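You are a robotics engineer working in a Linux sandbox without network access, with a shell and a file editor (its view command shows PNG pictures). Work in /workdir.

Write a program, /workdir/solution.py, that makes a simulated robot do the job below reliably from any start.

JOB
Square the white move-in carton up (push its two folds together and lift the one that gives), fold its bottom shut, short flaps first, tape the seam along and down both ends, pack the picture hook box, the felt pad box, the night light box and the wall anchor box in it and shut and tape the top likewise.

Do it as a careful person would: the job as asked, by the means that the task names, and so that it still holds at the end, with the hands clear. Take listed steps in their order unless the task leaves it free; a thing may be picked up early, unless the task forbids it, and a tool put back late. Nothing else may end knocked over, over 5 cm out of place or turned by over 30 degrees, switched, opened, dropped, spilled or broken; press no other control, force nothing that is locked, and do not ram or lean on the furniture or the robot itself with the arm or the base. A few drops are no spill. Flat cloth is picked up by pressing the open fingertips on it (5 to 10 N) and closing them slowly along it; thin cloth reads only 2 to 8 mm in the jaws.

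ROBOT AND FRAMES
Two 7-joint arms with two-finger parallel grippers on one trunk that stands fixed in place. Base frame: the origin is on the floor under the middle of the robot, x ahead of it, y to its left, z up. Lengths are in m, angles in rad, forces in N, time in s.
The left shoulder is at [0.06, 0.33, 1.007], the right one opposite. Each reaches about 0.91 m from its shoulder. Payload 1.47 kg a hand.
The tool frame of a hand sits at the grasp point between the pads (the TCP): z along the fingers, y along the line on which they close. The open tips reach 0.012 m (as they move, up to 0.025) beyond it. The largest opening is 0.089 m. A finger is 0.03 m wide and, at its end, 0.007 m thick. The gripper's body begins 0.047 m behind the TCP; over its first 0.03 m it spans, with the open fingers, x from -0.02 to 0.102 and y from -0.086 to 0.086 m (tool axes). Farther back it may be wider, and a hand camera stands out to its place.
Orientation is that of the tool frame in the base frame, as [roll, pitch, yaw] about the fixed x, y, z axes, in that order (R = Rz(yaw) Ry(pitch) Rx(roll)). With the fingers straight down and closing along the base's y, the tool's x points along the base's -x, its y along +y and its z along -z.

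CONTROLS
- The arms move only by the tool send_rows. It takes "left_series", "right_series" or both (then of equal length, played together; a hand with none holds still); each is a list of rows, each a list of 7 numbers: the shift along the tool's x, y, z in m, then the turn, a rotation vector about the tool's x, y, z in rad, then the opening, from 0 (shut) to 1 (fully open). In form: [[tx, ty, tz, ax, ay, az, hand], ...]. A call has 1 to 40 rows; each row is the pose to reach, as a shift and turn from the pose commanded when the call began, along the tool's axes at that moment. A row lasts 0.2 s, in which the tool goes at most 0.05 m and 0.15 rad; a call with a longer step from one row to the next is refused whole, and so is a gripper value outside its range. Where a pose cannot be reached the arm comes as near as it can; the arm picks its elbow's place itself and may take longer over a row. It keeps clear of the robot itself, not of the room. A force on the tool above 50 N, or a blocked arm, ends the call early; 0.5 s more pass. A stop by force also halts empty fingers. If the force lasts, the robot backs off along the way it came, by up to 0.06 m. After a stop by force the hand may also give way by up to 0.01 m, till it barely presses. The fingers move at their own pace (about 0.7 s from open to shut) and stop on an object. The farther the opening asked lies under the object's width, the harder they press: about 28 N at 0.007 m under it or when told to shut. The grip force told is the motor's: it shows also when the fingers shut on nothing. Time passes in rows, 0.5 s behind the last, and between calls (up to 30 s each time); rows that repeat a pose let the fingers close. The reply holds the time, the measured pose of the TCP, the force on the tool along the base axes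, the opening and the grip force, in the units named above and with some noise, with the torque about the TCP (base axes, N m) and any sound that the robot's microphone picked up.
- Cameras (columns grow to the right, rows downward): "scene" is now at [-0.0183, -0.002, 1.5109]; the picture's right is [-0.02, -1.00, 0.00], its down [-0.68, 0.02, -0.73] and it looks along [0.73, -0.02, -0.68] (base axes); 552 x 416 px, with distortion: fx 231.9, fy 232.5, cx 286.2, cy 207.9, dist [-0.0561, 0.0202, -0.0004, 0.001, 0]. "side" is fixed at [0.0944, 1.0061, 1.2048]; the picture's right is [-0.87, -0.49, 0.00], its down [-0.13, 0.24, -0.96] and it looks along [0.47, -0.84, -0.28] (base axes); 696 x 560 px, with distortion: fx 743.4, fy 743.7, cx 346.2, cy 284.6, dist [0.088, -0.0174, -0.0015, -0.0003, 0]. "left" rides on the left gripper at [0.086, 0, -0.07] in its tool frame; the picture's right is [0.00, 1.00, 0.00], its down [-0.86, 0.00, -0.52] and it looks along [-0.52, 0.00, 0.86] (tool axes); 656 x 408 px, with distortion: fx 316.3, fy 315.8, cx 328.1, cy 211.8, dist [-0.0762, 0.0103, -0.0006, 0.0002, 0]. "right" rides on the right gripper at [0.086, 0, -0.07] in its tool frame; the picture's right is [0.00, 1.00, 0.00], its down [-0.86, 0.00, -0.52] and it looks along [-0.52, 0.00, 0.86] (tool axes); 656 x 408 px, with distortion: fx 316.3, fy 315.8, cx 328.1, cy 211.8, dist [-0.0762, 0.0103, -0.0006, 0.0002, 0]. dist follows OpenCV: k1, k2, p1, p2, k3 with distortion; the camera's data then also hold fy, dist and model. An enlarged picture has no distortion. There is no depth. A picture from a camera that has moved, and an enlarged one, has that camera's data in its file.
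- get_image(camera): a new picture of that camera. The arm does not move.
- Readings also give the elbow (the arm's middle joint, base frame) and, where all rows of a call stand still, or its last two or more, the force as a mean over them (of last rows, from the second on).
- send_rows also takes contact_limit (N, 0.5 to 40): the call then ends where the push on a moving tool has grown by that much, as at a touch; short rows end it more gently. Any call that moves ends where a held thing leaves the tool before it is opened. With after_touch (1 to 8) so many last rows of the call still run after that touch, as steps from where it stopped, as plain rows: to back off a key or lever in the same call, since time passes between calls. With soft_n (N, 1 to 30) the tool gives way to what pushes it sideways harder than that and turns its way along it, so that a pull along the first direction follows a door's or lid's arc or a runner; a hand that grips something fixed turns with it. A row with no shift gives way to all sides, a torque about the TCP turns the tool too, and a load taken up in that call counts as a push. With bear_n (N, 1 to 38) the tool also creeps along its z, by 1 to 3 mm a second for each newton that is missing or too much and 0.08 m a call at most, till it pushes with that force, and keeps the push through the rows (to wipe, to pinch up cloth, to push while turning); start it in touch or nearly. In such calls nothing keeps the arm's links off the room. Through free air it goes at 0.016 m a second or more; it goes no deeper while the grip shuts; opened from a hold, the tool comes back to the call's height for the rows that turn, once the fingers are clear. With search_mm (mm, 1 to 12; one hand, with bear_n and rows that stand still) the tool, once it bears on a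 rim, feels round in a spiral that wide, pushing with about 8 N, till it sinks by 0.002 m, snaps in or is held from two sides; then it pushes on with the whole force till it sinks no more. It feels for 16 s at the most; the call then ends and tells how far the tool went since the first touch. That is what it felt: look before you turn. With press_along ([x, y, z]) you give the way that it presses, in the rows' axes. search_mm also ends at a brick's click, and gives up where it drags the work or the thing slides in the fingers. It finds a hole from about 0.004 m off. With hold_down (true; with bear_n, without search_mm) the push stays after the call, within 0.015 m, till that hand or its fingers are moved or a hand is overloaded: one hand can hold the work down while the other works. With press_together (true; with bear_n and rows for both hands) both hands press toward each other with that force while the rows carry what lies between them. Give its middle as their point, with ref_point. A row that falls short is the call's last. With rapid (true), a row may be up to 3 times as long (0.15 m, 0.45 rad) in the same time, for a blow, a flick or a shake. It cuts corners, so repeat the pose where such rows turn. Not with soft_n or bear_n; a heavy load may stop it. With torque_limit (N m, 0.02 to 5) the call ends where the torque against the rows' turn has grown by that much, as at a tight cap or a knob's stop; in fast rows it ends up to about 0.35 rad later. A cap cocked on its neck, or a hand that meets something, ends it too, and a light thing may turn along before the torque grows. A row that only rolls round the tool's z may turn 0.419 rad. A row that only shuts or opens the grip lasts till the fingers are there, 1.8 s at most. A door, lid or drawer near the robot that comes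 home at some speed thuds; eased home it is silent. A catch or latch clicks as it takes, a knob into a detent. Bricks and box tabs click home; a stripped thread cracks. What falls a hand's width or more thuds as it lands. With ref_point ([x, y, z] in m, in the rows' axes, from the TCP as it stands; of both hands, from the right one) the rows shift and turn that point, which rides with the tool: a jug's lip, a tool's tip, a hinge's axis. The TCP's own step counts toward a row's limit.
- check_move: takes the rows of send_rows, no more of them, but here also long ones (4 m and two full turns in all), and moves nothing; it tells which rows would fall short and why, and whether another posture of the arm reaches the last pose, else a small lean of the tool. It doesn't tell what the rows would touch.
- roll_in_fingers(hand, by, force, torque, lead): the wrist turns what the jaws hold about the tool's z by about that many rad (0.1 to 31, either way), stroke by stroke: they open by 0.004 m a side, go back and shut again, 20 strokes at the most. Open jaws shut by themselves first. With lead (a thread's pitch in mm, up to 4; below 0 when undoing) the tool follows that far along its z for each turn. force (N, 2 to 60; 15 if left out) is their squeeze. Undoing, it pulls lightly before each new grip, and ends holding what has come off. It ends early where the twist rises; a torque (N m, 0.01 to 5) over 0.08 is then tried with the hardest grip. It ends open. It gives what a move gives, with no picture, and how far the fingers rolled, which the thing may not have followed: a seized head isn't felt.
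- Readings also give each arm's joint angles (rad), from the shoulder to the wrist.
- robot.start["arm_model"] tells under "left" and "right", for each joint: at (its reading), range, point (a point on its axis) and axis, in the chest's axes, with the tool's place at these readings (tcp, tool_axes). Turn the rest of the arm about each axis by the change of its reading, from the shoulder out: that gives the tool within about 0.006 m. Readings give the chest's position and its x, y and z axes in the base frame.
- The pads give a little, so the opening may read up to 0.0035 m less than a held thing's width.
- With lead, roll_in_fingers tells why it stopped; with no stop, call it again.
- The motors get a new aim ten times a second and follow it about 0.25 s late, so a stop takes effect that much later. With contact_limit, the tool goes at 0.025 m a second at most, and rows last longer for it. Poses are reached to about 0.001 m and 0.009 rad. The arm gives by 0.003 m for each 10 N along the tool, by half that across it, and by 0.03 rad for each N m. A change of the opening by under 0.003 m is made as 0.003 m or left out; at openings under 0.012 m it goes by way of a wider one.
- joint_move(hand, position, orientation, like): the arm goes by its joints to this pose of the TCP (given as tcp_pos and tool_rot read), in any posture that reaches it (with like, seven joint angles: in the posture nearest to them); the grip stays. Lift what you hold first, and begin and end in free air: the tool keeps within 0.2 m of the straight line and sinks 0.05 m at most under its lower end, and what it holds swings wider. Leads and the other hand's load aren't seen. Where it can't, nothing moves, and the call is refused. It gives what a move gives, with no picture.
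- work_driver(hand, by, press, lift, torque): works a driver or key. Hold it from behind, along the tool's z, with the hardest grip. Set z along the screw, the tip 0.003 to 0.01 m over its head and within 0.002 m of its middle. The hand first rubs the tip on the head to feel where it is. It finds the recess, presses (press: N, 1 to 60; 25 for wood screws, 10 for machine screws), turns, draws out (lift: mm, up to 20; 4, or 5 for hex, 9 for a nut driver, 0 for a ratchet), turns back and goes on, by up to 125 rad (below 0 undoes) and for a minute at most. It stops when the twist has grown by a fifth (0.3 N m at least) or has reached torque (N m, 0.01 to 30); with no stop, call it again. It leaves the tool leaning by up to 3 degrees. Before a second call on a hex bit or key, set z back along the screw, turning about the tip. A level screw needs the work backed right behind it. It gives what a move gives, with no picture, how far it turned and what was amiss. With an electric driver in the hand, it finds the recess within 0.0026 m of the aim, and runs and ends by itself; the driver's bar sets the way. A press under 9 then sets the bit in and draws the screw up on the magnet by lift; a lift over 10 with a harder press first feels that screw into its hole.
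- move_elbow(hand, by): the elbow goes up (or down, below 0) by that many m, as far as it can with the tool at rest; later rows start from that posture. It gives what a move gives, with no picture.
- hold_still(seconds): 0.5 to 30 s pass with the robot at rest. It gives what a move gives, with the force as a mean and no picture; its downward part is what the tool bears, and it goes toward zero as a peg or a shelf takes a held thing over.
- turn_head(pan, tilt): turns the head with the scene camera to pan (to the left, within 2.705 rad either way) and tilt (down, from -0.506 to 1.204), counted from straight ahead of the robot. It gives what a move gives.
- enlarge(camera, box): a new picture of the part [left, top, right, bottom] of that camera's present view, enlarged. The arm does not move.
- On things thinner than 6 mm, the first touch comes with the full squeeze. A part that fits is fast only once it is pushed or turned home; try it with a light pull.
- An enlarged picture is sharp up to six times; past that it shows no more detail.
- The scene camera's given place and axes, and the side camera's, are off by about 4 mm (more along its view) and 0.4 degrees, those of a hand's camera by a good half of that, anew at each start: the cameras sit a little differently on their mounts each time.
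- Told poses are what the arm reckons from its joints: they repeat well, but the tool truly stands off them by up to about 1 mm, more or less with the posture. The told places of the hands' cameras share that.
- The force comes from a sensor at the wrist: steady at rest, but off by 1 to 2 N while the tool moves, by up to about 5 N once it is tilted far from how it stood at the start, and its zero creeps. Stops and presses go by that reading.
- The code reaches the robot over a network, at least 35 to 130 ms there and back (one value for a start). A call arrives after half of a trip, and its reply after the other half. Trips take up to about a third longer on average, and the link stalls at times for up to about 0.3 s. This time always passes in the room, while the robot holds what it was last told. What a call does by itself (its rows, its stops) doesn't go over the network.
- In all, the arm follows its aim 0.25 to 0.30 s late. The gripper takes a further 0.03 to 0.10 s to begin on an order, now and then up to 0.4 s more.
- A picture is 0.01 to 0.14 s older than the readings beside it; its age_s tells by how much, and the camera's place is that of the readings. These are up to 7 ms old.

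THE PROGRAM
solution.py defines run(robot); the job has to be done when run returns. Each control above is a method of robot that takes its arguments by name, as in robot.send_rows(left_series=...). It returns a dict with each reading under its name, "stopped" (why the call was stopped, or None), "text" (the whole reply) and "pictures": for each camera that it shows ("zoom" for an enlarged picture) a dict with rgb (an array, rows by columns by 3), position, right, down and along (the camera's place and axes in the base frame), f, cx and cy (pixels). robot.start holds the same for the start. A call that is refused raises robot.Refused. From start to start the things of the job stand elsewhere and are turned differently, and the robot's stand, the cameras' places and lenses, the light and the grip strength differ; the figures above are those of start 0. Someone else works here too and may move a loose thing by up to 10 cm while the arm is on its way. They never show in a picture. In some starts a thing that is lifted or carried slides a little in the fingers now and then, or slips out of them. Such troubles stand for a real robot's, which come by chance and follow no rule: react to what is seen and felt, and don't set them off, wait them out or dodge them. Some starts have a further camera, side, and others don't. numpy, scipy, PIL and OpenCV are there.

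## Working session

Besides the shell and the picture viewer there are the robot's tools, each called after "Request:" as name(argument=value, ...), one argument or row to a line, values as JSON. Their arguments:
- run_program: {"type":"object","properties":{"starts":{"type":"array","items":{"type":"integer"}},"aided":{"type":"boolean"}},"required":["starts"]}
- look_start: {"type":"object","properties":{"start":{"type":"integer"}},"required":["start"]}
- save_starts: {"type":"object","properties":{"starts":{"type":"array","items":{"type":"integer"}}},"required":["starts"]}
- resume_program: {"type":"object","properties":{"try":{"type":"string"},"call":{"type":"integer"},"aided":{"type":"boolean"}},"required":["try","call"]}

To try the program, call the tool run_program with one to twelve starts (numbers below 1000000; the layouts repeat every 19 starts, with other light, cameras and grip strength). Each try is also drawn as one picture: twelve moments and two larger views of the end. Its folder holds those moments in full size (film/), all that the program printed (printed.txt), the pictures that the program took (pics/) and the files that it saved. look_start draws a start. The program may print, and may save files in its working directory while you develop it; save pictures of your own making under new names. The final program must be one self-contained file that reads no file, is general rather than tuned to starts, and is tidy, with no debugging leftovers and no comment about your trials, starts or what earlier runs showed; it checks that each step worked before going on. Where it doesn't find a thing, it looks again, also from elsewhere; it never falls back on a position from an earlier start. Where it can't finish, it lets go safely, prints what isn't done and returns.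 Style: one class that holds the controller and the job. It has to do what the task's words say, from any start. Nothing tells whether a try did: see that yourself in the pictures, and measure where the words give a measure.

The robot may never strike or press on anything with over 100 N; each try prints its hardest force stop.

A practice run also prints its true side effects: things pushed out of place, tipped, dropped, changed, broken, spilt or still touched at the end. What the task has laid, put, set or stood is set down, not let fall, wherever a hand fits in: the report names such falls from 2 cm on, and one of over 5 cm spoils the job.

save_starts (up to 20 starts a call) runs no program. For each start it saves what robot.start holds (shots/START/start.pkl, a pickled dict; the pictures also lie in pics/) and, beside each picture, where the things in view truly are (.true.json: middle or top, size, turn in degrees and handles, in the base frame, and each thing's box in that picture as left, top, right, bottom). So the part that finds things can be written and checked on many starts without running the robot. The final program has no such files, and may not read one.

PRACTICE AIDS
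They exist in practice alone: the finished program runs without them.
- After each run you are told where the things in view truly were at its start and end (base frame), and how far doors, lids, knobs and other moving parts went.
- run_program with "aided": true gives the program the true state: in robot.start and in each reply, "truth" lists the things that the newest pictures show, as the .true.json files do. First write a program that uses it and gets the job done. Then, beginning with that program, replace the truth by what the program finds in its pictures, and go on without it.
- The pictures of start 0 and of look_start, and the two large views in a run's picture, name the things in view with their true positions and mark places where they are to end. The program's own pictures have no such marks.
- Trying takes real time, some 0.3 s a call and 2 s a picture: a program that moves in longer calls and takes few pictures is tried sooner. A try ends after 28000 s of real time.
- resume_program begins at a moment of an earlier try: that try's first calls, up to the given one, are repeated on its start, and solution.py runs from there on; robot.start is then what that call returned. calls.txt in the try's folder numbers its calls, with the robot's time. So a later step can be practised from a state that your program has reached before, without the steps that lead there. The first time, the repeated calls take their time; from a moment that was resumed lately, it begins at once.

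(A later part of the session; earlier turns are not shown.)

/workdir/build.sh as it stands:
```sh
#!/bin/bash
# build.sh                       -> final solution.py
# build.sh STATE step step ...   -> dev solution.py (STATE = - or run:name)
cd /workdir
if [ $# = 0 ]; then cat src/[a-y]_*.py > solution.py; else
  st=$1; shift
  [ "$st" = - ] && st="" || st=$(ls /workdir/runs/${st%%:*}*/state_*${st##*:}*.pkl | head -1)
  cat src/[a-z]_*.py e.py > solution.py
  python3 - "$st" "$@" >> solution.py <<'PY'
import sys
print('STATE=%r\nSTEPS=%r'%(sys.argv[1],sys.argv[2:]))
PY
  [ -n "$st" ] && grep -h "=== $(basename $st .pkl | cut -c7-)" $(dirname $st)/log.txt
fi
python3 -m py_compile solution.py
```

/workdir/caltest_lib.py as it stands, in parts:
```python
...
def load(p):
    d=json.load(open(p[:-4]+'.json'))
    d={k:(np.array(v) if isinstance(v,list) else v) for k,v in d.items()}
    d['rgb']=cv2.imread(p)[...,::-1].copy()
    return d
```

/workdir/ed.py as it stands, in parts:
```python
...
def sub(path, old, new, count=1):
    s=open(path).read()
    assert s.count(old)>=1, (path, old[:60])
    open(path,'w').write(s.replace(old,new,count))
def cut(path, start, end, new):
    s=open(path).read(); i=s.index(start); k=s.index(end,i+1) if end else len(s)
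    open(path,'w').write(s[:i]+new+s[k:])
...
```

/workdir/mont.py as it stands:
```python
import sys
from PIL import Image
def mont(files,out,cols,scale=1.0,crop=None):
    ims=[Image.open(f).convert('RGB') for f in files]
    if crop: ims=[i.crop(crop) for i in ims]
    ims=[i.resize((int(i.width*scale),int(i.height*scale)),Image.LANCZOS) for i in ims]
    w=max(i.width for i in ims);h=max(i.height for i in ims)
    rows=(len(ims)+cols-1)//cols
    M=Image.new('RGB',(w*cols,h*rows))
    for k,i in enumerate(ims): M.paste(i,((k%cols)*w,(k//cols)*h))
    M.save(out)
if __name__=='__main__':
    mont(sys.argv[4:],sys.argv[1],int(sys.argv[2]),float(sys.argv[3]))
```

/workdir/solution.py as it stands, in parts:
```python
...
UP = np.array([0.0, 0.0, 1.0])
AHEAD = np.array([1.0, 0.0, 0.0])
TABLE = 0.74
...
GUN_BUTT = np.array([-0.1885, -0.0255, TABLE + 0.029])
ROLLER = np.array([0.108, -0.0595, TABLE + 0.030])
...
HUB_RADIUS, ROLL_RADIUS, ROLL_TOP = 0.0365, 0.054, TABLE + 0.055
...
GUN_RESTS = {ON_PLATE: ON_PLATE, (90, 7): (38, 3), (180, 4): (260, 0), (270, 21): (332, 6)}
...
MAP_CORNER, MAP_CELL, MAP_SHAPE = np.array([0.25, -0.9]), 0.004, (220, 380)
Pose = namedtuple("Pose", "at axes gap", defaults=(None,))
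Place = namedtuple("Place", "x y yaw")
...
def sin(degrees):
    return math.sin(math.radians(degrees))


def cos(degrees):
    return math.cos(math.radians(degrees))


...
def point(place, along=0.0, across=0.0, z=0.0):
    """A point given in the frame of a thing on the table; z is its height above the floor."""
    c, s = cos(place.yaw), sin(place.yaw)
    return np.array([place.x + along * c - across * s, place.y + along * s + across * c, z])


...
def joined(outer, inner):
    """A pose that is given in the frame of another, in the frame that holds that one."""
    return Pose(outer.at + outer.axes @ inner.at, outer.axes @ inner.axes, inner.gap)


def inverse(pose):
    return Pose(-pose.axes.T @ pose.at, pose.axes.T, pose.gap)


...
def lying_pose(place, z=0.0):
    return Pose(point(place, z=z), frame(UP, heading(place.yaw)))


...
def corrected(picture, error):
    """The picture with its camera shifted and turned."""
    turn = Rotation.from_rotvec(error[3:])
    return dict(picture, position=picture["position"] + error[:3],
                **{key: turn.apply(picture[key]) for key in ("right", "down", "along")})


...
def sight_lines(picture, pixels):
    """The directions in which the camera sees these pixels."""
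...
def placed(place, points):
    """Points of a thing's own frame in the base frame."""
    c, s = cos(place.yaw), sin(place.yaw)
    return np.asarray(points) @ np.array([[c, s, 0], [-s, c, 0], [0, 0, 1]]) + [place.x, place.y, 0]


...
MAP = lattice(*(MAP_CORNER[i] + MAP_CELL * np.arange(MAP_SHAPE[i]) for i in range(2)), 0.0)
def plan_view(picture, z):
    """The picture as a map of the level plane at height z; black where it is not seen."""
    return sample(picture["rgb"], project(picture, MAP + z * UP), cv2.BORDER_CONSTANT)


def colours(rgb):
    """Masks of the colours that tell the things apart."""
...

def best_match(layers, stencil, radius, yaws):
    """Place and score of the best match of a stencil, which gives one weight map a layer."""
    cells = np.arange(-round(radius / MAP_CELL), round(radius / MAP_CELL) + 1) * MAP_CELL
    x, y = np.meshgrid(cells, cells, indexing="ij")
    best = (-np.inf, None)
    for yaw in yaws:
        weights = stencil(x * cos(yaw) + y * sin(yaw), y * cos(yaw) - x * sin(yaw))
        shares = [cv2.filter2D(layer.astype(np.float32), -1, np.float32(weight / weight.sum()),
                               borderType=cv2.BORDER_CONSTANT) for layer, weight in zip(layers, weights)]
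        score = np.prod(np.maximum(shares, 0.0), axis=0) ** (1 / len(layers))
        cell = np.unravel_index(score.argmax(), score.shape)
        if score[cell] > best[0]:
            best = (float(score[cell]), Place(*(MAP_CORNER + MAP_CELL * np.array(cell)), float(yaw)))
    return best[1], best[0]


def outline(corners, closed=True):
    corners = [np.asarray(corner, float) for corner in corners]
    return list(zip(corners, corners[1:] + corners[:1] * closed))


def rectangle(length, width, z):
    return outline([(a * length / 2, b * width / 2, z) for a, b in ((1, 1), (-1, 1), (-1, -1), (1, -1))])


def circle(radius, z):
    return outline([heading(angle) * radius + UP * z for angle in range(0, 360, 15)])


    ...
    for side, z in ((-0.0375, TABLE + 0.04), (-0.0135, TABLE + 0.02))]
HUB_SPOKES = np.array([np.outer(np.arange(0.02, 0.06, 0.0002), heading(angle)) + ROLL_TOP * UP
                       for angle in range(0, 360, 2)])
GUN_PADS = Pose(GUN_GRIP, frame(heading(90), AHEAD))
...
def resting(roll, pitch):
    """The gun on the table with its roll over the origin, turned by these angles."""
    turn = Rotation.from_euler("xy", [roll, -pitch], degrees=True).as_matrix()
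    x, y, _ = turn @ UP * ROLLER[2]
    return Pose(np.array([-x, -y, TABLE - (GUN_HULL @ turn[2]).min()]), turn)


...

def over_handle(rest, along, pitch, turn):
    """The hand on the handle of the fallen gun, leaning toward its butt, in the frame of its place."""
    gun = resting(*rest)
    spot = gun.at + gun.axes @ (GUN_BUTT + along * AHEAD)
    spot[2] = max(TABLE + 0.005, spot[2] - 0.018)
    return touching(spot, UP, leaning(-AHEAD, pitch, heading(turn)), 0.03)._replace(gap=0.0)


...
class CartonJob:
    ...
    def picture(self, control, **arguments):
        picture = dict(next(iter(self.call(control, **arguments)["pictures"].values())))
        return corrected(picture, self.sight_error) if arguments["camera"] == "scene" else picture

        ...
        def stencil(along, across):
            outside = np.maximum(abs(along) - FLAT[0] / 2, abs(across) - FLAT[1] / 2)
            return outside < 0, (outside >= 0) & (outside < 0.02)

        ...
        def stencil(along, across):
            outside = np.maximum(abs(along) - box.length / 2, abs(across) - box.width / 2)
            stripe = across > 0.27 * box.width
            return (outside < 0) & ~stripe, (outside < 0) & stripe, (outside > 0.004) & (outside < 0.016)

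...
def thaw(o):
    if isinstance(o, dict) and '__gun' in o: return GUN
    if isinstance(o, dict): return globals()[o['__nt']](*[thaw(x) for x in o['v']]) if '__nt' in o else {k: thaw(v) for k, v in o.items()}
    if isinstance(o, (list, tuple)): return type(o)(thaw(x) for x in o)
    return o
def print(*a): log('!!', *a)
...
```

```bash
cd /workdir; ls runs/096_start140/pics | grep png | tr '\n' ' '; grep -n "note\|!!" runs/096_start140/log.txt | head -30; cat src/z_dev.py | head -130
```

```text
000_left.png 000_right.png 000_scene.png 000_side.png 008_scene.png 009_zoom.png 010_zoom.png 012_right.png 015_zoom.png 016_zoom.png 017_zoom.png 018_scene.png 019_zoom.png 020_zoom.png 023_zoom.png 034_zoom.png 037_zoom.png 058_zoom.png 062_zoom.png 065_zoom.png 076_zoom.png 079_zoom.png 087_zoom.png 088_zoom.png 093_zoom.png 112_zoom.png 116_zoom.png 123_right.png 128_right.png 143_scene.png 144_zoom.png 145_zoom.png 146_zoom.png 147_zoom.png 160_zoom.png 161_zoom.png 162_scene.png 163_zoom.png 164_zoom.png 166_right.png 168_zoom.png 169_zoom.png 170_scene.png 171_zoom.png 172_zoom.png 174_right.png 176_zoom.png 177_zoom.png 178_scene.png 179_zoom.png 180_zoom.png 182_right.png 184_zoom.png 185_zoom.png 186_scene.png 187_zoom.png 188_zoom.png 190_right.png 192_zoom.png 193_zoom.png 194_scene.png 195_zoom.png 196_zoom.png 198_right.png 200_zoom.png 201_zoom.png 202_scene.png 203_zoom.png 204_zoom.png 206_right.png 208_zoom.png 77:  note butt 0.346
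79:  note butt 0.346
105:  note butt 0.346
107:  note butt 0.346
181:  note pitch 0 grip 27.9
196:  note DROPPED (0, 1) ([0.623, -0.487, 0.767], 156.0, 176, [0.702, -0.54, 0.761]) carton [0.603, -0.22, 0.866] -16.0
199:  note fallen (90, 7) (0.8520,-0.6240,-31.2) ([0.623, -0.487, 0.767], 156.0, 176, 'handle off [-44.  18.   2.]')
213:!! Trouble: the tape gun is not to be seen
219:!! Trouble: the tape gun is not to be seen
225:!! Trouble: the tape gun is not to be seen
231:!! Trouble: the tape gun is not to be seen
237:!! Trouble: the tape gun is not to be seen
243:!! Trouble: the tape gun is not to be seen


import pickle, json, time, traceback, os
from PIL import Image
np.set_printoptions(precision=4, suppress=True, linewidth=220)
LOG = open('log.txt', 'w')
def log(*a): LOG.write(' '.join(map(str, a)) + '\n'); LOG.flush()
def P(p): return '(%.4f,%.4f,%.1f)' % tuple(p) if p is not None else None
_fit = fit_edges
FITS = []
def fit_edges(picture, edges, guess, shift, turn):
    t = time.time(); r = _fit(picture, edges, guess, shift, turn)
    im = np.ascontiguousarray(picture['rgb']).copy()
    for a, b in edges:
        for k in np.linspace(0, 1, max(2, int(np.linalg.norm(b - a) / 0.008))):
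            u = project(picture, placed(r[0], a + (b - a) * k)); cv2.circle(im, (int(u[0] * 16), int(u[1] * 16)), 14, (255, 0, 255), -1, cv2.LINE_AA, 4)
    FITS.append(1); Image.fromarray(im).save('fit_%03d.png' % len(FITS))
    log('  fit', len(FITS), P(guess), '->', P(r[0]), 'seen %.2f' % r[1], '%.1fs' % (time.time() - t))
    return r
class Dev(CartonJob):
    def __init__(s, robot):
        s.lastf = {h: 0 for h in HANDS}; s.n = 0; s.T = {}; s.said = {}
        super().__init__(robot); s.truth(robot.start)
    def truth(s, r):
        s.cur = {t['name'].replace('white move-in carton', 'C').strip(): t for t in r.get('truth') or []}
        s.T.update(s.cur)
    def state(s):
        o = []
        for n, t in sorted(s.cur.items()):
            if 'now' in t:
                if n.endswith(('back wall', 'right wall')): continue
                k = ''.join(w[0] if w != 'back' else 'k' for w in n.split()[1:]); v = '%d' % round(t['now'])
            elif 'gun' in n and s.held['right']:
                p = s.pose('right'); A = np.diag([1, -1, -1]) @ s.first_hold.axes @ p.axes.T; c = A @ (np.array(t['centre']) - p.at); h = A @ (np.array(t['centre']) - t['handles'][0])
                k = 'inhand'; v = '%d,%d,%d/%d' % (*np.round(c * 500) * 2, round(math.degrees(math.atan2(h[2], h[0]))))
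            elif 'centre' in t: k = n.split()[-2 if 'box' in n else -1][:4]; v = '%s/%d/%d' % (','.join('%.3f' % x for x in t['centre']), t.get('yaw', 0), t.get('tilt', 0))
            else: continue
            if s.said.get(k, '0') != v: o.append(k + '=' + v); s.said[k] = v
        return ' '.join(o)
    def call(s, control, **a):
        r = super().call(control, **a); s.n += 1; s.truth(r)
        if 'left_tcp_pos' in r and control not in ('enlarge', 'get_image'):
            hs = [h for h in HANDS if h + '_series' in a or a.get('hand') == h or np.linalg.norm(s.force(h) - s.lastf[h]) > 2.5]
            for h in hs: s.lastf[h] = s.force(h)
            extra = [l[:150] for l in r['text'].split('\n') if not l.startswith(('clock', 'left_', 'right_', 'chest', 'head', 'left joints', 'right joints', 'stops so far'))]
            extra = ['TOUCH' if 'as much as was asked' in e else e for e in extra]
            if control == 'joint_move': extra.append('JOINTMOVE')
            for h in hs:
                q = r[h + '_joint angles']
                if abs(q[4]) > 1.9 or q[5] < 0.45 or os.environ.get('Q') or getattr(s, 'showq', 0): extra.append('Q' + h[0].upper() + ','.join('%.1f' % x for x in q))
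            log(s.n, *['%s%s F%s%s' % (h[0].upper(), ','.join('%.3f' % x for x in r[h + '_tcp_pos']), ','.join('%.1f' % x for x in s.force(h)), ' w%.4f' % r[h + '_width'] if r[h + '_finger_force'] > 3 and r[h + '_width'] > 0.001 else '') for h in hs], *extra, '|', s.state())
        else:
            st = s.state()
            if st: log(s.n, control, '|', st)
        return r
    def withdraw(s):
        log('  where', *[l.split(', in ')[-1] + ':' + l.split('line ')[1].split(',')[0] for l in traceback.format_exc().split('\n') if 'File' in l]); s.save('trouble%d' % s.n); super().withdraw()
    def correct_sight(s, seen, true):
        super().correct_sight(seen, true); log('  sight', true - seen, s.sight_error)
    def err(s, place):
        t = s.cur.get('C'); lw = s.T.get('C left wall', {}).get('now', 90); err = ''
        if t and t.get('tilt', 0) > 80 and 'centre' in t:
            yaw = wrap(t['yaw'], 180); up = t['centre'][2] < 0.83; off = heading(t['yaw'] + (-lw if up else lw)) * 0.075
            c = np.array(t['centre']) + off; a, b = local(Place(c[0], c[1], yaw), point(place)); err = 'ERR %.0f,%.0f,%.1f' % (a * 1000, b * 1000, wrap(place.yaw - yaw, 180))
        return 'lw=%d ' % lw + err
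    def find_shape(s, shapes):
        name = super().find_shape(shapes); log('  found', str(name).replace('None', '-').replace(' ', ''), P(s.carton), s.err(s.carton)); return name
    def glimpse(s, shape, shift, turn):
        r = super().glimpse(shape, shift, turn)
        if turn: log('  note glimpse', P(r), s.err(r) if r else '')
        return r
    def stays_put(s):
        r = super().stays_put()
        if not r: log('  note MOVED?')
        return r
    def find_slip(s):
        r = super().find_slip()
        if s.held['right']: log('  note slip', np.round((r - s.first_slip) * [1000, 57.3], 1))
        else: log('  note pitch %.0f grip %.1f' % (math.degrees(math.acos(min(1, -s.first_hold.axes[2, 2]))), s.reply['right_finger_force']))
        return r
    def find_fallen_gun(s):
        r = super().find_fallen_gun(); g = s.T.get('red tape gun'); log('  note fallen', r[0], P(r[1]), g and (g['centre'], g.get('yaw'), g.get('tilt'), 'handle off %s' % np.round(1000 * (np.array(g['handles'][0]) - joined(joined(lying_pose(r[1]), resting(*r[0])), Pose(np.array([-0.129, -0.0255, 0.769]), np.eye(3))).at)))); return r
    def fit_box(s, *a):
        r = super().fit_box(*a); s.lastbox = r[0]; return r
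    def note(s, *a): log('  note', *a)
    def best_spot(s, wish, yaws, zones, foot, poses, swept=None, butt=None):
        r = super().best_spot(wish, yaws, zones, foot, poses, swept, butt)
        if butt is not None: log('  note butt %.3f' % np.linalg.norm(placed(r, butt) - SHOULDERS['right']))
        log('  spot', P(wish), '->', P(r), 'room %.3f foot %.3f reach' % (s.room(placed(r, zones)[None])[0], placed(r, foot)[:, 0].min() - s.table_edge), np.round([spare_reach(h, p) for h, p in poses(r)], 3))
        im = np.repeat(np.clip(128 + s.clearance * 1500, 0, 255).astype(np.uint8)[..., None], 3, 2); im[s.clearance < 0] = (200, 0, 0)
        for q in ((placed(r, zones)[:, :2] - MAP_CORNER) / MAP_CELL).astype(int): im[q[0], q[1]] = (0, 0, 255)
        im[int((s.table_edge - MAP_CORNER[0]) / MAP_CELL)] = (0, 255, 0)
        Image.fromarray(im[::-1, ::-1]).save('spot_%03d.png' % s.n)
        return r
    def save(s, name):
        d = {k: v for k, v in s.__dict__.items() if k != 'robot' and not callable(v)}
        pickle.dump(json.loads('{}') or freeze(d), open('state_%s.pkl' % name, 'wb')); log('=== %s call %d t=%.0f carton %s' % (name, s.n, s.reply['clock'], P(s.carton)), *[h[0].upper() + ','.join('%.1f' % q for q in s.reply[h + '_joint angles']) for h in HANDS])
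    def load(s, path):
        s.__dict__.update(thaw(pickle.load(open(path, 'rb')))); s.reply = dict(s.reply, **{k: v for k, v in s.robot.start.items() if k.startswith(('left_', 'right_'))}); s.said = {}
    def snap(s, at, radius=0.25): s.look_at(np.array(at, float), radius)
def freeze(o):
    if o is GUN: return {'__gun': 1}
    if isinstance(o, (Pose, Place, Box, Shape)): return {'__nt': type(o).__name__, 'v': [freeze(x) for x in o]}
    if isinstance(o, dict): return {k: freeze(v) for k, v in o.items()}
    if isinstance(o, (list, tuple)): return type(o)(freeze(x) for x in o)
    return o
def thaw(o):
    if isinstance(o, dict) and '__gun' in o: return GUN
    if isinstance(o, dict): return globals()[o['__nt']](*[thaw(x) for x in o['v']]) if '__nt' in o else {k: thaw(v) for k, v in o.items()}
    if isinstance(o, (list, tuple)): return type(o)(thaw(x) for x in o)
    return o
def print(*a): log('!!', *a)
def run(robot):
    j = Dev(robot)
    if STATE: j.load(STATE)
    todo = [s for _, steps in j.stages() for s in steps]
    steps = []
    for s in STEPS:
        m = re.fullmatch(r'(\d*):(\d*)(!?)', s)
        steps += [(i, todo[i], m.group(3)) for i in range(int(m.group(1) or 0), int(m.group(2) or len(todo)))] if m else [(None, s, '!')]
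    try:
        for k, (i, step, once) in enumerate(steps):
            if i is None:
                j.save('x%d' % k); exec(step if '(' in step else 'j.%s()' % step, dict(globals(), j=j))
            else:
                j.save('s%02d' % i); step() if once else j.attempt(step)
        j.save('end')
    except Exception:
        log(*[l.strip()[-70:] for l in traceback.format_exc().split('\n')[1:] if 'File' in l][2:], traceback.format_exc().split('\n')[-2]); j.save('fail')
        if j.carton: j.snap(point(j.carton, z=0.85), 0.35)
```

View /workdir/v/a.png

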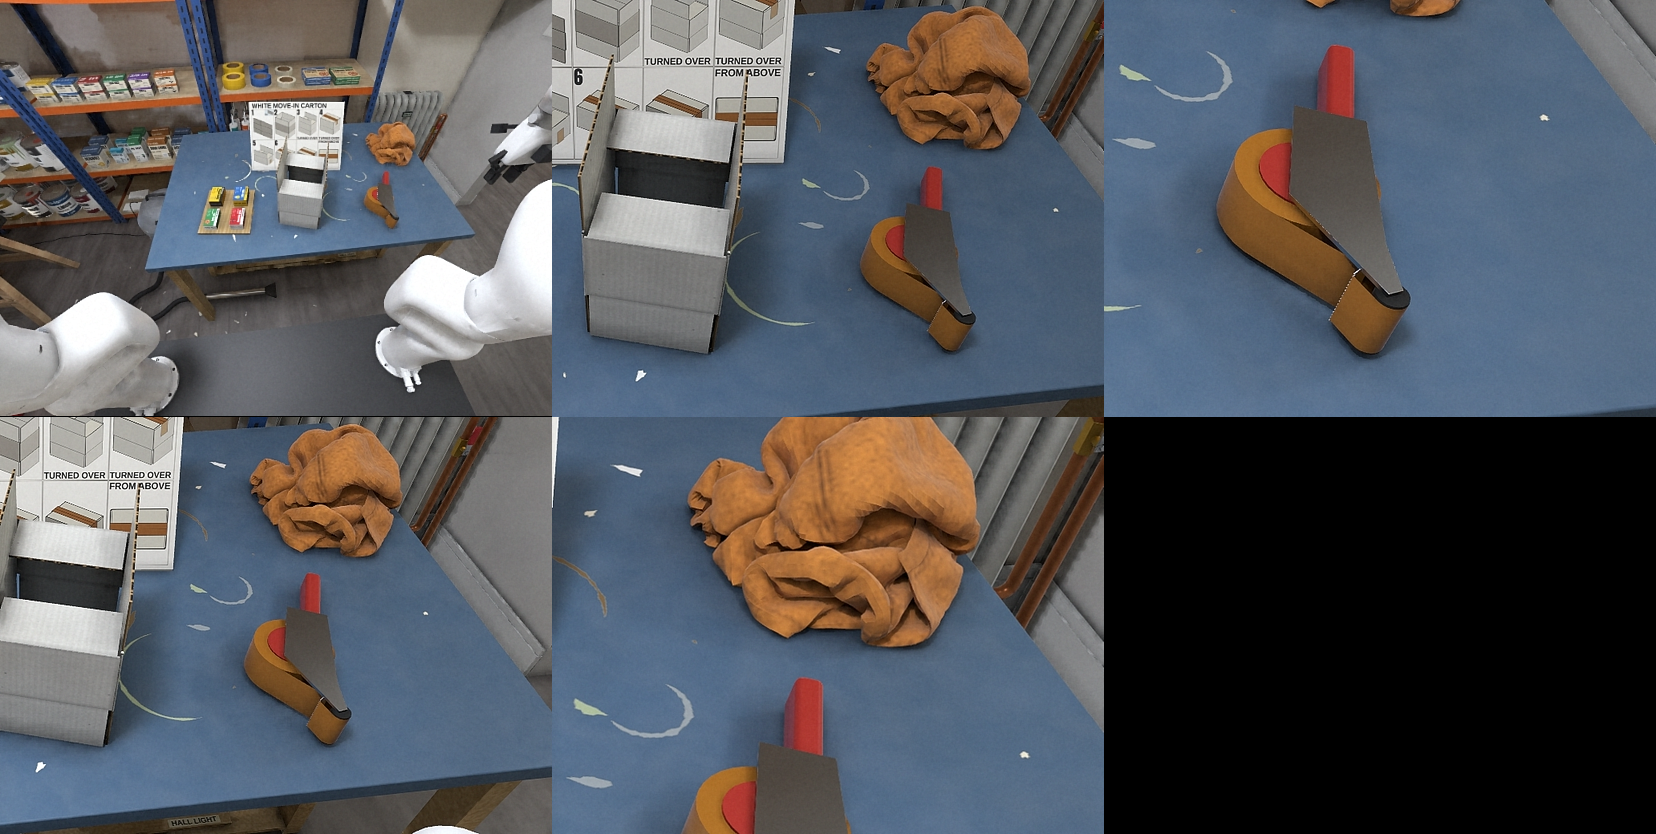

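```bash
cd /workdir; cat caltest_lib.py; mkdir -p keep/h140; cp runs/096_start140/pics/14[3-7]_* keep/h140/; ls keep keep/f140; cat > plate.py <<'EOF'
from solution import *
from caltest_lib import *
import pickle
p=load('keep/h140/145_zoom.png')
st=thaw(pickle.load(open('runs/096_start140/state_drop115.pkl','rb')))
print(st['sight_error'], st['gun_home'])
p=corrected(p,st['sight_error'])
print(p['rgb'].shape)
cv2.imwrite('v/a.png',cv2.resize(p['rgb'],None,fx=2.4,fy=2.4,interpolation=cv2.INTER_CUBIC)[...,::-1])
EOF
python3 plate.py; ls runs/096_start140/*.pkl
```

```text
import json, numpy as np, cv2
def load(p):
    d=json.load(open(p[:-4]+'.json'))
    d={k:(np.array(v) if isinstance(v,list) else v) for k,v in d.items()}
    d['rgb']=cv2.imread(p)[...,::-1].copy()
    return d
keep:
cal
f140
f141
f147
h140
p126
p127
p128
p129
p130
p131
p132
p133
p134
p135
p136
p137

keep/f140:
000_left.json
000_left.png
000_right.json
000_right.png
000_scene.json
000_scene.png
000_side.json
000_side.png
008_scene.json
008_scene.png
009_zoom.json
009_zoom.png
010_zoom.json
010_zoom.png
012_right.json
012_right.png
015_zoom.json
015_zoom.png
016_zoom.json
016_zoom.png
017_zoom.json
017_zoom.png
018_scene.json
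018_scene.png
019_zoom.json
019_zoom.png
020_zoom.json
020_zoom.png
022_zoom.json
022_zoom.png
034_zoom.json
034_zoom.png
037_zoom.json
037_zoom.png
058_zoom.json
058_zoom.png
062_zoom.json
062_zoom.png
065_zoom.json
065_zoom.png
076_zoom.json
076_zoom.png
079_zoom.json
079_zoom.png
087_zoom.json
087_zoom.png
088_zoom.json
088_zoom.png
092_zoom.json
092_zoom.png
112_zoom.json
112_zoom.png
116_zoom.json
116_zoom.png
124_zoom.json
124_zoom.png
126_zoom.json
126_zoom.png
128_zoom.json
128_zoom.png
155_right.json
155_right.png
159_right.json
159_right.png
160_zoom.json
160_zoom.png
173_zoom.json
173_zoom.png
174_zoom.json
174_zoom.png
175_scene.json
175_scene.png
176_zoom.json
176_zoom.png
177_zoom.json
177_zoom.png
179_right.json
179_right.png
182_zoom.json
182_zoom.png
183_zoom.json
183_zoom.png
184_scene.json
184_scene.png
185_zoom.json
185_zoom.png
186_zoom.json
186_zoom.png
188_right.json
188_right.png
190_zoom.json
190_zoom.png
191_zoom.json
191_zoom.png
192_scene.json
192_scene.png
193_zoom.json
193_zoom.png
194_zoom.json
194_zoom.png
196_right.json
196_right.png
198_zoom.json
198_zoom.png
199_zoom.json
199_zoom.png
200_scene.json
200_scene.png
201_zoom.json
201_zoom.png
202_zoom.json
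202_zoom.png
204_right.json
204_right.png
206_zoom.json
206_zoom.png
207_zoom.json
207_zoom.png
208_scene.json
208_scene.png
209_zoom.json
209_zoom.png
210_zoom.json
210_zoom.png
212_right.json
212_right.png
runs/096_start140/state_drop115.pkl
runs/096_start140/state_fail.pkl
runs/096_start140/state_s00.pkl
runs/096_start140/state_s01.pkl
runs/096_start140/state_s02.pkl
runs/096_start140/state_s03.pkl
runs/096_start140/state_s04.pkl
runs/096_start140/state_s05.pkl
runs/096_start140/state_trouble104.pkl
runs/096_start140/state_trouble136.pkl
runs/096_start140/state_trouble144.pkl
runs/096_start140/state_trouble152.pkl
runs/096_start140/state_trouble160.pkl
runs/096_start140/state_trouble168.pkl
runs/096_start140/state_trouble176.pkl
runs/096_start140/state_x6.pkl
```

View /workdir/v/a.png

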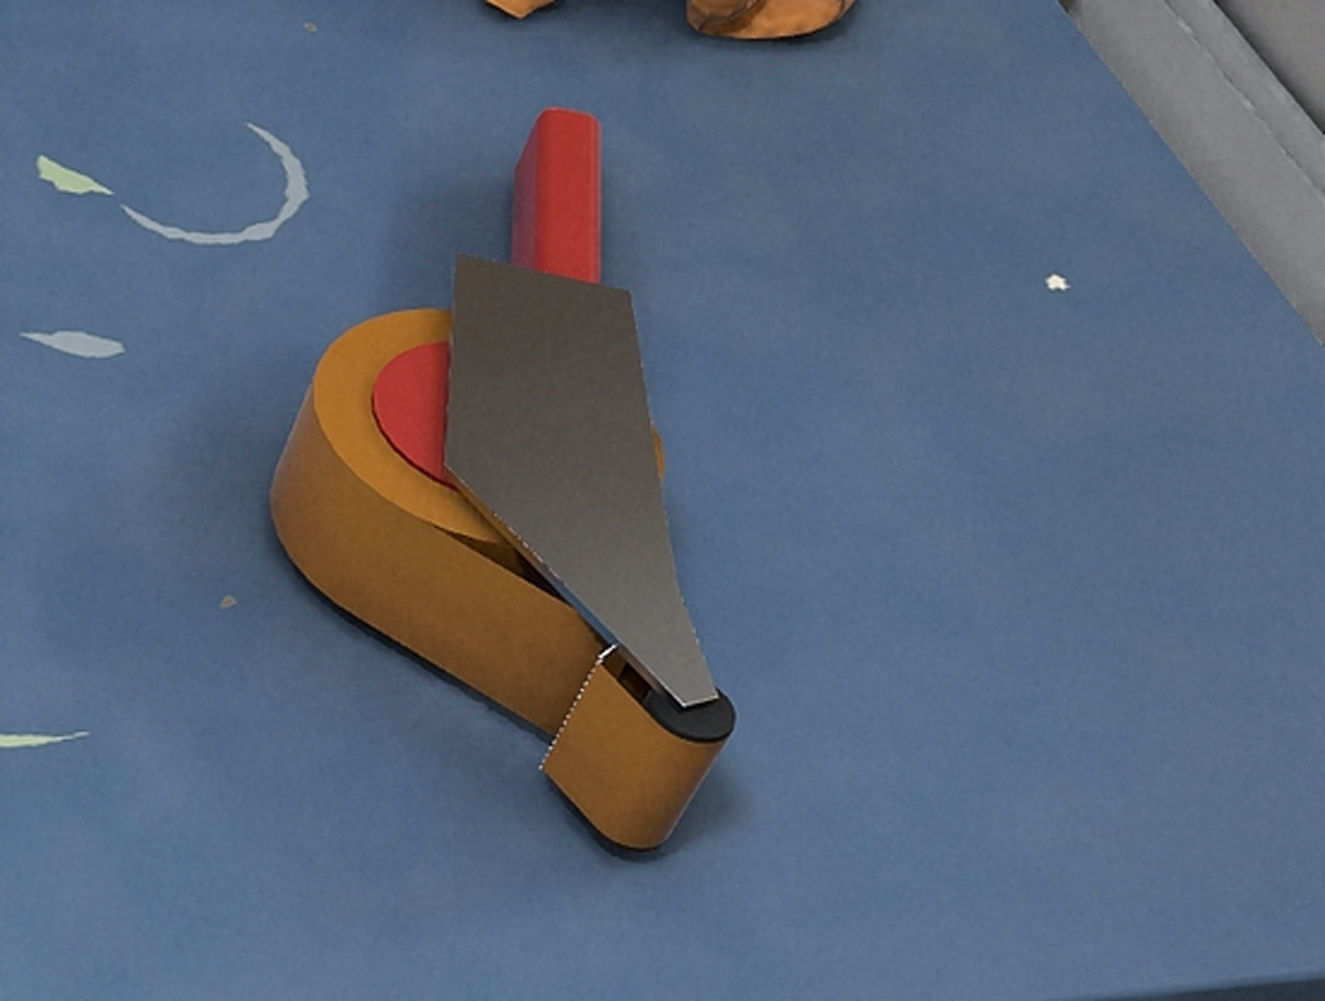

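```bash
cd /workdir; cat > plate.py <<'EOF'
from solution import *
from caltest_lib import *
import pickle
p=load('keep/h140/145_zoom.png')
st=thaw(pickle.load(open('runs/096_start140/state_drop115.pkl','rb')))
p=corrected(p,st['sight_error'])
g=joined(lying_pose(Place(0,0,156)),resting(180,4))
h=g.at+g.axes@np.array([-0.129,-0.0255,0.769]); print('handle z',h[2]); off=np.array([0.702,-0.54,0])-h*[1,1,0]; print('place',off)
g=Pose(g.at+off,g.axes); inv=inverse(g)
def back(px,z):
    l=sight_lines(p,np.array(px)/2.4-0.3); eye=inv.at+inv.axes@p['position']; w=l@inv.axes.T
    return eye[:2]+w[:,:2]*(TABLE+z-eye[2])/w[:,2:]
print(np.round(back([(456,255),(630,291),(678,580),(718,698),(683,705),(445,465)],0.0),4))
print('roller',back([(690,713)],0.004),'hubL',back([(374,400),(316,390)],0.005),'cutter',back([(608,652)],0.005),'tape',back([(440,530),(590,615)],0.005), 'butt',back([(545,112),(597,117)],0.012))
EOF
python3 plate.py; python3 mont.py v/a.png 3 1.0 keep/f140/174_zoom.png keep/f140/017_zoom.png keep/f140/179_right.png
```

```text
(no output)
```

View /workdir/v/a.png

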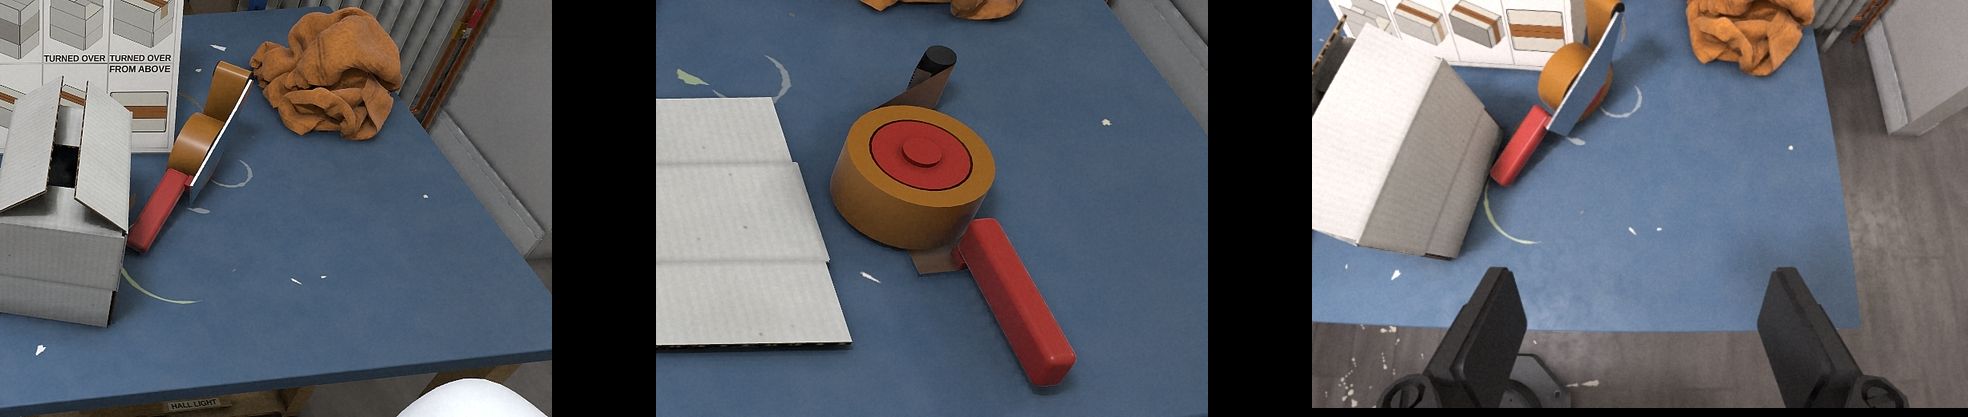

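```bash
cd /workdir; cat log.txt; sed -i 's/^import pickle/import pickle\nfrom builtins import print/' plate.py; python3 plate.py
```

```text
!! handle z 0.7611090990421924
!! place [ 0.5947 -0.4643  0.    ]
!! [[-0.0734  0.0132]
 [-0.0731 -0.042 ]
 [ 0.0605 -0.0564]
 [ 0.1065 -0.0671]
 [ 0.1125 -0.0575]
 [ 0.0318  0.0121]]
!! roller [[ 0.1109 -0.0608]] hubL [[0.0024 0.0338]
 [0.0035 0.0517]] cutter [[ 0.0924 -0.0383]] tape [[ 0.056   0.0111]
 [ 0.0785 -0.033 ]] butt [[-0.1817 -0.0164]
 [-0.1848 -0.0341]]
handle z 0.7611090990421924
place [ 0.5947 -0.4643  0.    ]
[[-0.0734  0.0132]
 [-0.0731 -0.042 ]
 [ 0.0605 -0.0564]
 [ 0.1065 -0.0671]
 [ 0.1125 -0.0575]
 [ 0.0318  0.0121]]
roller [[ 0.1109 -0.0608]] hubL [[0.0024 0.0338]
 [0.0035 0.0517]] cutter [[ 0.0924 -0.0383]] tape [[ 0.056   0.0111]
 [ 0.0785 -0.033 ]] butt [[-0.1817 -0.0164]
 [-0.1848 -0.0341]]
```

```bash
cd /workdir; cat ed.py; cat > tmp_edit.py <<'EOF'
from ed import *
cut(A,'def best_match(','def outline(','''def best_shift(layers, weights):
    """Score and spot of the best match of weight maps, one a layer."""
    shares = [cv2.filter2D(np.float32(layer), -1, np.float32(weight / weight.sum()), borderType=cv2.BORDER_CONSTANT)
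              for layer, weight in zip(layers, weights)]
    score = np.prod(np.maximum(shares, 0.0), axis=0) ** (1 / len(layers))
    return float(score.max()), *MAP[np.unravel_index(score.argmax(), score.shape)][:2]


def best_match(layers, stencil, radius, yaws):
    """Place and score of the best match of a stencil, which gives one weight map a layer."""
    cells = np.arange(-round(radius / MAP_CELL), round(radius / MAP_CELL) + 1) * MAP_CELL
    x, y = np.meshgrid(cells, cells, indexing="ij")
    score, *place = max((*best_shift(layers, stencil(x * cos(yaw) + y * sin(yaw), y * cos(yaw) - x * sin(yaw))), yaw)
                        for yaw in yaws)
    return Place(*place), score


''')
cut(A,'\nSPOKES = ','def over_handle(','''
def filled(edges, low, high):
    """Points that fill the prism over a convex, anticlockwise outline between these heights above the table."""
    grid = np.mgrid[-0.2:0.13:0.0025, -0.08:0.06:0.0025, low:high:0.0025].reshape(3, -1).T + TABLE * UP
    return grid[np.all([np.cross(b - a, grid - a)[:, 2] > 0 for a, b in edges], axis=0)]


GUN_PARTS = (      # the red ones, the roll, the plate and the tip
    np.vstack([filled(circle(HUB_RADIUS, 0.0), 0.003, 0.06),
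               filled(rectangle(0.126, 0.024, 0.0), 0.012, 0.047) + (GUN_BUTT + 0.063 * AHEAD) * [1, 1, 0]]),
    filled(circle(ROLL_RADIUS, 0.0), 0.005, 0.056),
    filled(outline([(-0.076, 0.014, 0), (-0.076, -0.04, 0), (0.106, -0.064, 0), (0.029, 0.014, 0)]), 0.0, 0.003),
    filled(outline([(0.047, 0.027, 0), (0.096, -0.07, 0), (0.12, -0.068, 0), (0.12, -0.05, 0)]), 0.005, 0.056))
GUN_POINTS = np.vstack(GUN_PARTS)


def resting(roll, pitch):
    """The gun on the table with its roll over the origin, turned by these angles."""
    turn = Rotation.from_euler("xy", [roll, -pitch], degrees=True).as_matrix()
    x, y, _ = turn @ UP * ROLLER[2]
    return Pose(np.array([-x, -y, TABLE - (GUN_POINTS @ turn[2]).min()]), turn)


def gun_stencils(eye, place, rest, yaws):
    """For each yaw, where a map of the table shows the gun's red, its orange, and neither on and round it."""
    gun, middle = resting(*rest), round(0.3 / MAP_CELL)
    points = gun.at + GUN_POINTS @ gun.axes.T
    order = points[:, 2].argsort()
    labels = np.repeat([1, 2, 3, 4], [len(part) for part in GUN_PARTS])[order]
    for yaw in yaws:
        rays = placed(place._replace(yaw=yaw), points[order]) - eye
        cells = (eye + rays * (TABLE - eye[2]) / rays[:, 2:] - point(place))[:, :2] / MAP_CELL
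        shown = np.zeros((2 * middle + 1,) * 2, np.uint8)
        shown[tuple(np.clip(np.round(cells).astype(int) + middle, 0, 2 * middle).T)] = labels
        around = (cv2.dilate(shown, np.ones((9, 9), np.uint8)) > 0) & (shown == 0)
        yield yaw, (shown == 1, shown == 2, (shown == 3) | around)


def match_gun(picture, guess, rests, turn, step):
    """The best match of the gun, seen as from the place guessed: its score, its rest and its place."""
    masks = colours(plan_view(picture, TABLE))
    layers = (masks["red"], masks["orange"], ~masks["red"] & ~masks["orange"])
    yaws = guess.yaw + np.arange(-turn, turn, step)
    score, *place, rest = max((*best_shift(layers, weights), yaw, rest) for rest in rests
                              for yaw, weights in gun_stencils(picture["position"], guess, rest, yaws))
    return score, rest, Place(*place)


''')
EOF
python3 tmp_edit.py; ./build.sh; cat > gt.py <<'EOF'
import time, glob, sys
from solution import *
from caltest_lib import *
from builtins import print
def draw(p,rest,pl):
    v=plan_view(p,TABLE).copy(); (yaw,w),=gun_stencils(p['position'],pl,rest,[pl.yaw]); m=w[0].shape[0]//2
    c=np.round((np.array(pl[:2])-MAP_CORNER)/MAP_CELL).astype(int)+100; v=np.pad(v,((100,100),(100,100),(0,0)))[c[0]-m:c[0]+m+1,c[1]-m:c[1]+m+1]
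    s=np.zeros_like(v); s[w[0]]=(255,0,0); s[w[1]]=(255,160,0); s[w[2]]=(90,90,90)
    return cv2.resize(np.vstack([v[::-1,::-1],s[::-1,::-1]]),None,fx=1.7,fy=1.7,interpolation=cv2.INTER_NEAREST)
def find(p,z=None):
    r=match_gun(p,Place(0.68,-0.42,0),GUN_RESTS,180,12); q=match_gun(z or p,r[2],GUN_RESTS,180,6); return r,match_gun(z or p,q[2],[q[1]],6,1.5),q
if __name__=='__main__':
    out=[]
    for f in sys.argv[1:]:
        p=load(f); t=time.time(); r,q,m=find(p)
        print(f,'%.2f'%r[0],r[1],np.round(r[2],3),'|','%.2f'%q[0],q[1],np.round(q[2],3),'%.1fs'%(time.time()-t),'by rest',[round(match_gun(p,q[2],[k],180,6)[0],2) for k in GUN_RESTS])
        out.append(draw(p,q[1],q[2]))
    cv2.imwrite('v/a.png',np.hstack(out)[...,::-1])
EOF
python3 gt.py keep/f140/174_zoom.png keep/f140/175_scene.png keep/f140/017_zoom.png keep/h140/143_scene.png keep/h140/144_zoom.png keep/h140/145_zoom.png keep/f140/179_right.png
```

```text
import re
def sub(path, old, new, count=1):
    s=open(path).read()
    assert s.count(old)>=1, (path, old[:60])
    open(path,'w').write(s.replace(old,new,count))
def cut(path, start, end, new):
    s=open(path).read(); i=s.index(start); k=s.index(end,i+1) if end else len(s)
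    open(path,'w').write(s[:i]+new+s[k:])
A,B,C,D,E,Z=('/workdir/src/%s.py'%n for n in ('a_head','b_ctrl','c_see','d_job','e_run','z_dev'))
keep/f140/174_zoom.png 0.78 (270, 21) [  0.774  -0.376 -36.   ] | 0.77 (270, 21) [  0.762  -0.384 -40.5  ] 5.2s by rest [0.5, 0.7, 0.57, 0.77]
keep/f140/175_scene.png 0.70 (270, 21) [  0.778  -0.372 -36.   ] | 0.69 (270, 21) [  0.766  -0.38  -39.   ] 5.5s by rest [0.47, 0.65, 0.53, 0.69]
keep/f140/017_zoom.png 0.88 (0, 0) [ 0.606 -0.524  0.   ] | 0.87 (0, 0) [ 0.61  -0.516 -1.5  ] 5.0s by rest [0.87, 0.73, 0.69, 0.73]
keep/h140/143_scene.png 0.77 (180, 4) [  0.578  -0.468 156.   ] | 0.77 (180, 4) [  0.586  -0.468 156.   ] 5.1s by rest [0.49, 0.54, 0.77, 0.55]
keep/h140/144_zoom.png 0.88 (180, 4) [  0.578  -0.468 156.   ] | 0.86 (180, 4) [  0.586  -0.468 156.   ] 5.1s by rest [0.54, 0.58, 0.86, 0.59]
keep/h140/145_zoom.png 0.89 (180, 4) [  0.578  -0.468 156.   ] | 0.85 (180, 4) [  0.586  -0.468 156.   ] 5.3s by rest [0.54, 0.59, 0.86, 0.61]
keep/f140/179_right.png 0.86 (270, 21) [  0.786  -0.368 -36.   ] | 0.85 (270, 21) [  0.77  -0.38 -40.5 ] 5.5s by rest [0.56, 0.64, 0.68, 0.85]
```

View /workdir/v/a.png

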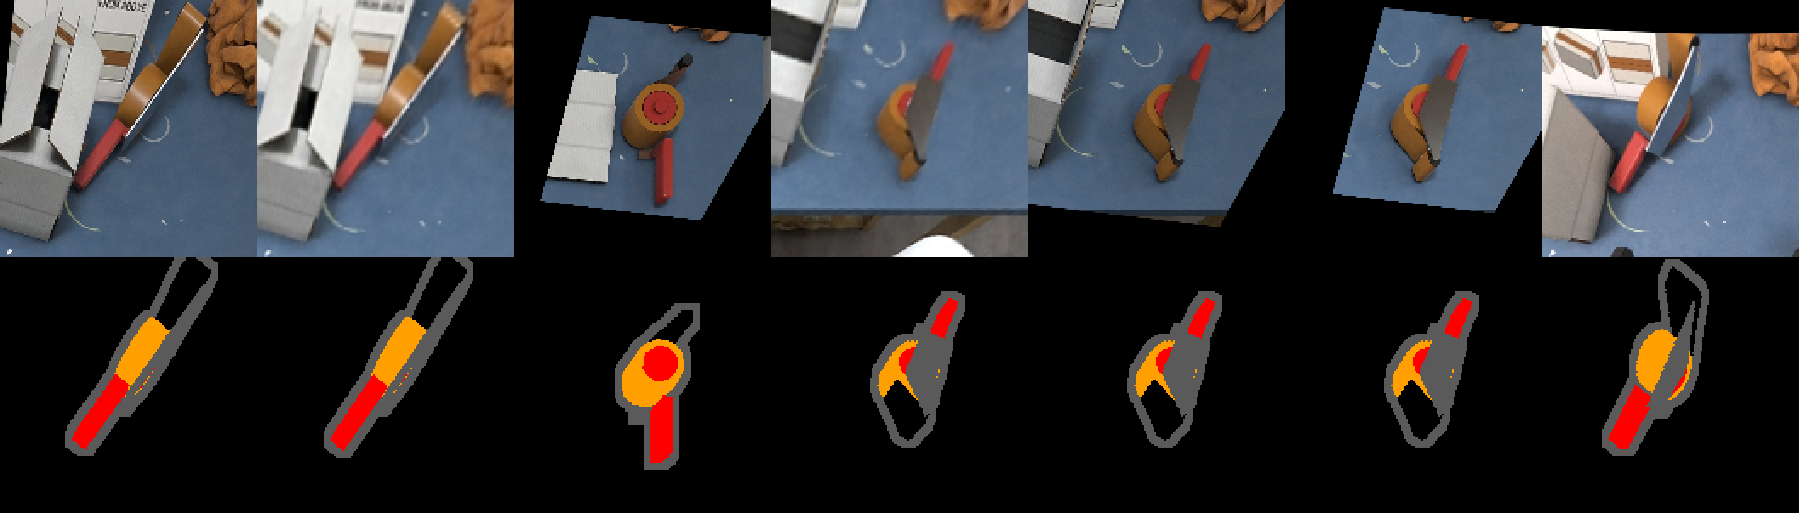

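```bash
cd /workdir; cat > tmp_edit.py <<'EOF'
from ed import *
cut(A,'GUN_PARTS = (','GUN_POINTS','''GUN_PARTS = (      # the red hub and handle, the orange tape, and the plate
    np.vstack([filled(circle(HUB_RADIUS, 0.0), 0.003, 0.057),
               filled(rectangle(0.126, 0.024, 0.0), 0.012, 0.047) + (GUN_BUTT + 0.063 * AHEAD) * [1, 1, 0]]),
    np.vstack([filled(circle(ROLL_RADIUS, 0.0), 0.005, 0.054),
               filled(outline([(0.045, 0.025, 0), (0.096, -0.07, 0), (0.12, -0.064, 0)]), 0.005, 0.054)]),
    filled(outline([(-0.076, 0.014, 0), (-0.076, -0.04, 0), (0.106, -0.064, 0), (0.029, 0.014, 0)]), 0.0, 0.003))
''')
sub(A,'np.repeat([1, 2, 3, 4],','np.repeat([1, 2, 3],')
EOF
python3 tmp_edit.py; ./build.sh; python3 gt.py keep/f140/174_zoom.png keep/f140/175_scene.png keep/f140/017_zoom.png keep/h140/143_scene.png keep/h140/144_zoom.png keep/h140/145_zoom.png keep/f140/179_right.png; python3 -c "
from solution import *
for r in GUN_RESTS:
    g=resting(*r); print(r,(g.at+g.axes@np.array([-0.129,-0.0255,0.769])).round(4), (g.at+g.axes@GUN_BUTT).round(4))"; grep -i "gun" runs/094_start140/report.txt 2>/dev/null | head -5; ls runs/094_start140
```

```text
keep/f140/174_zoom.png 0.81 (270, 21) [  0.774  -0.376 -36.   ] | 0.81 (270, 21) [  0.762  -0.384 -40.5  ] 4.9s by rest [0.54, 0.7, 0.51, 0.81]
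keep/f140/175_scene.png 0.73 (270, 21) [  0.774  -0.372 -36.   ] | 0.72 (270, 21) [  0.766  -0.38  -39.   ] 4.9s by rest [0.51, 0.65, 0.48, 0.72]
keep/f140/017_zoom.png 0.82 (0, 0) [ 0.606 -0.524  0.   ] | 0.82 (0, 0) [ 0.61  -0.516 -1.5  ] 5.1s by rest [0.82, 0.55, 0.6, 0.62]
keep/h140/143_scene.png 0.74 (180, 4) [  0.582  -0.468 156.   ] | 0.73 (180, 4) [  0.586  -0.468 156.   ] 4.9s by rest [0.45, 0.54, 0.73, 0.56]
keep/h140/144_zoom.png 0.85 (180, 4) [  0.578  -0.468 156.   ] | 0.84 (180, 4) [  0.586  -0.468 156.   ] 5.0s by rest [0.5, 0.56, 0.83, 0.56]
keep/h140/145_zoom.png 0.86 (180, 4) [  0.578  -0.468 156.   ] | 0.84 (180, 4) [  0.582  -0.464 156.   ] 4.9s by rest [0.5, 0.52, 0.84, 0.55]
keep/f140/179_right.png 0.82 (270, 21) [  0.786  -0.364 -36.   ] | 0.82 (270, 21) [  0.766  -0.376 -42.   ] 4.9s by rest [0.54, 0.61, 0.65, 0.82]
(0, 0) [-0.129  -0.0255  0.769 ] [-0.1885 -0.0255  0.769 ]
(90, 7) [-0.1249  0.001   0.7571] [-0.184   0.001   0.7499]
(180, 4) [-0.1288  0.0255  0.7621] [-0.1881  0.0255  0.7579]
(270, 21) [-0.1296 -0.001   0.7709] [-0.1851 -0.001   0.7496]
calls.txt
film
film.png
pics
printed.txt
solution.py
```

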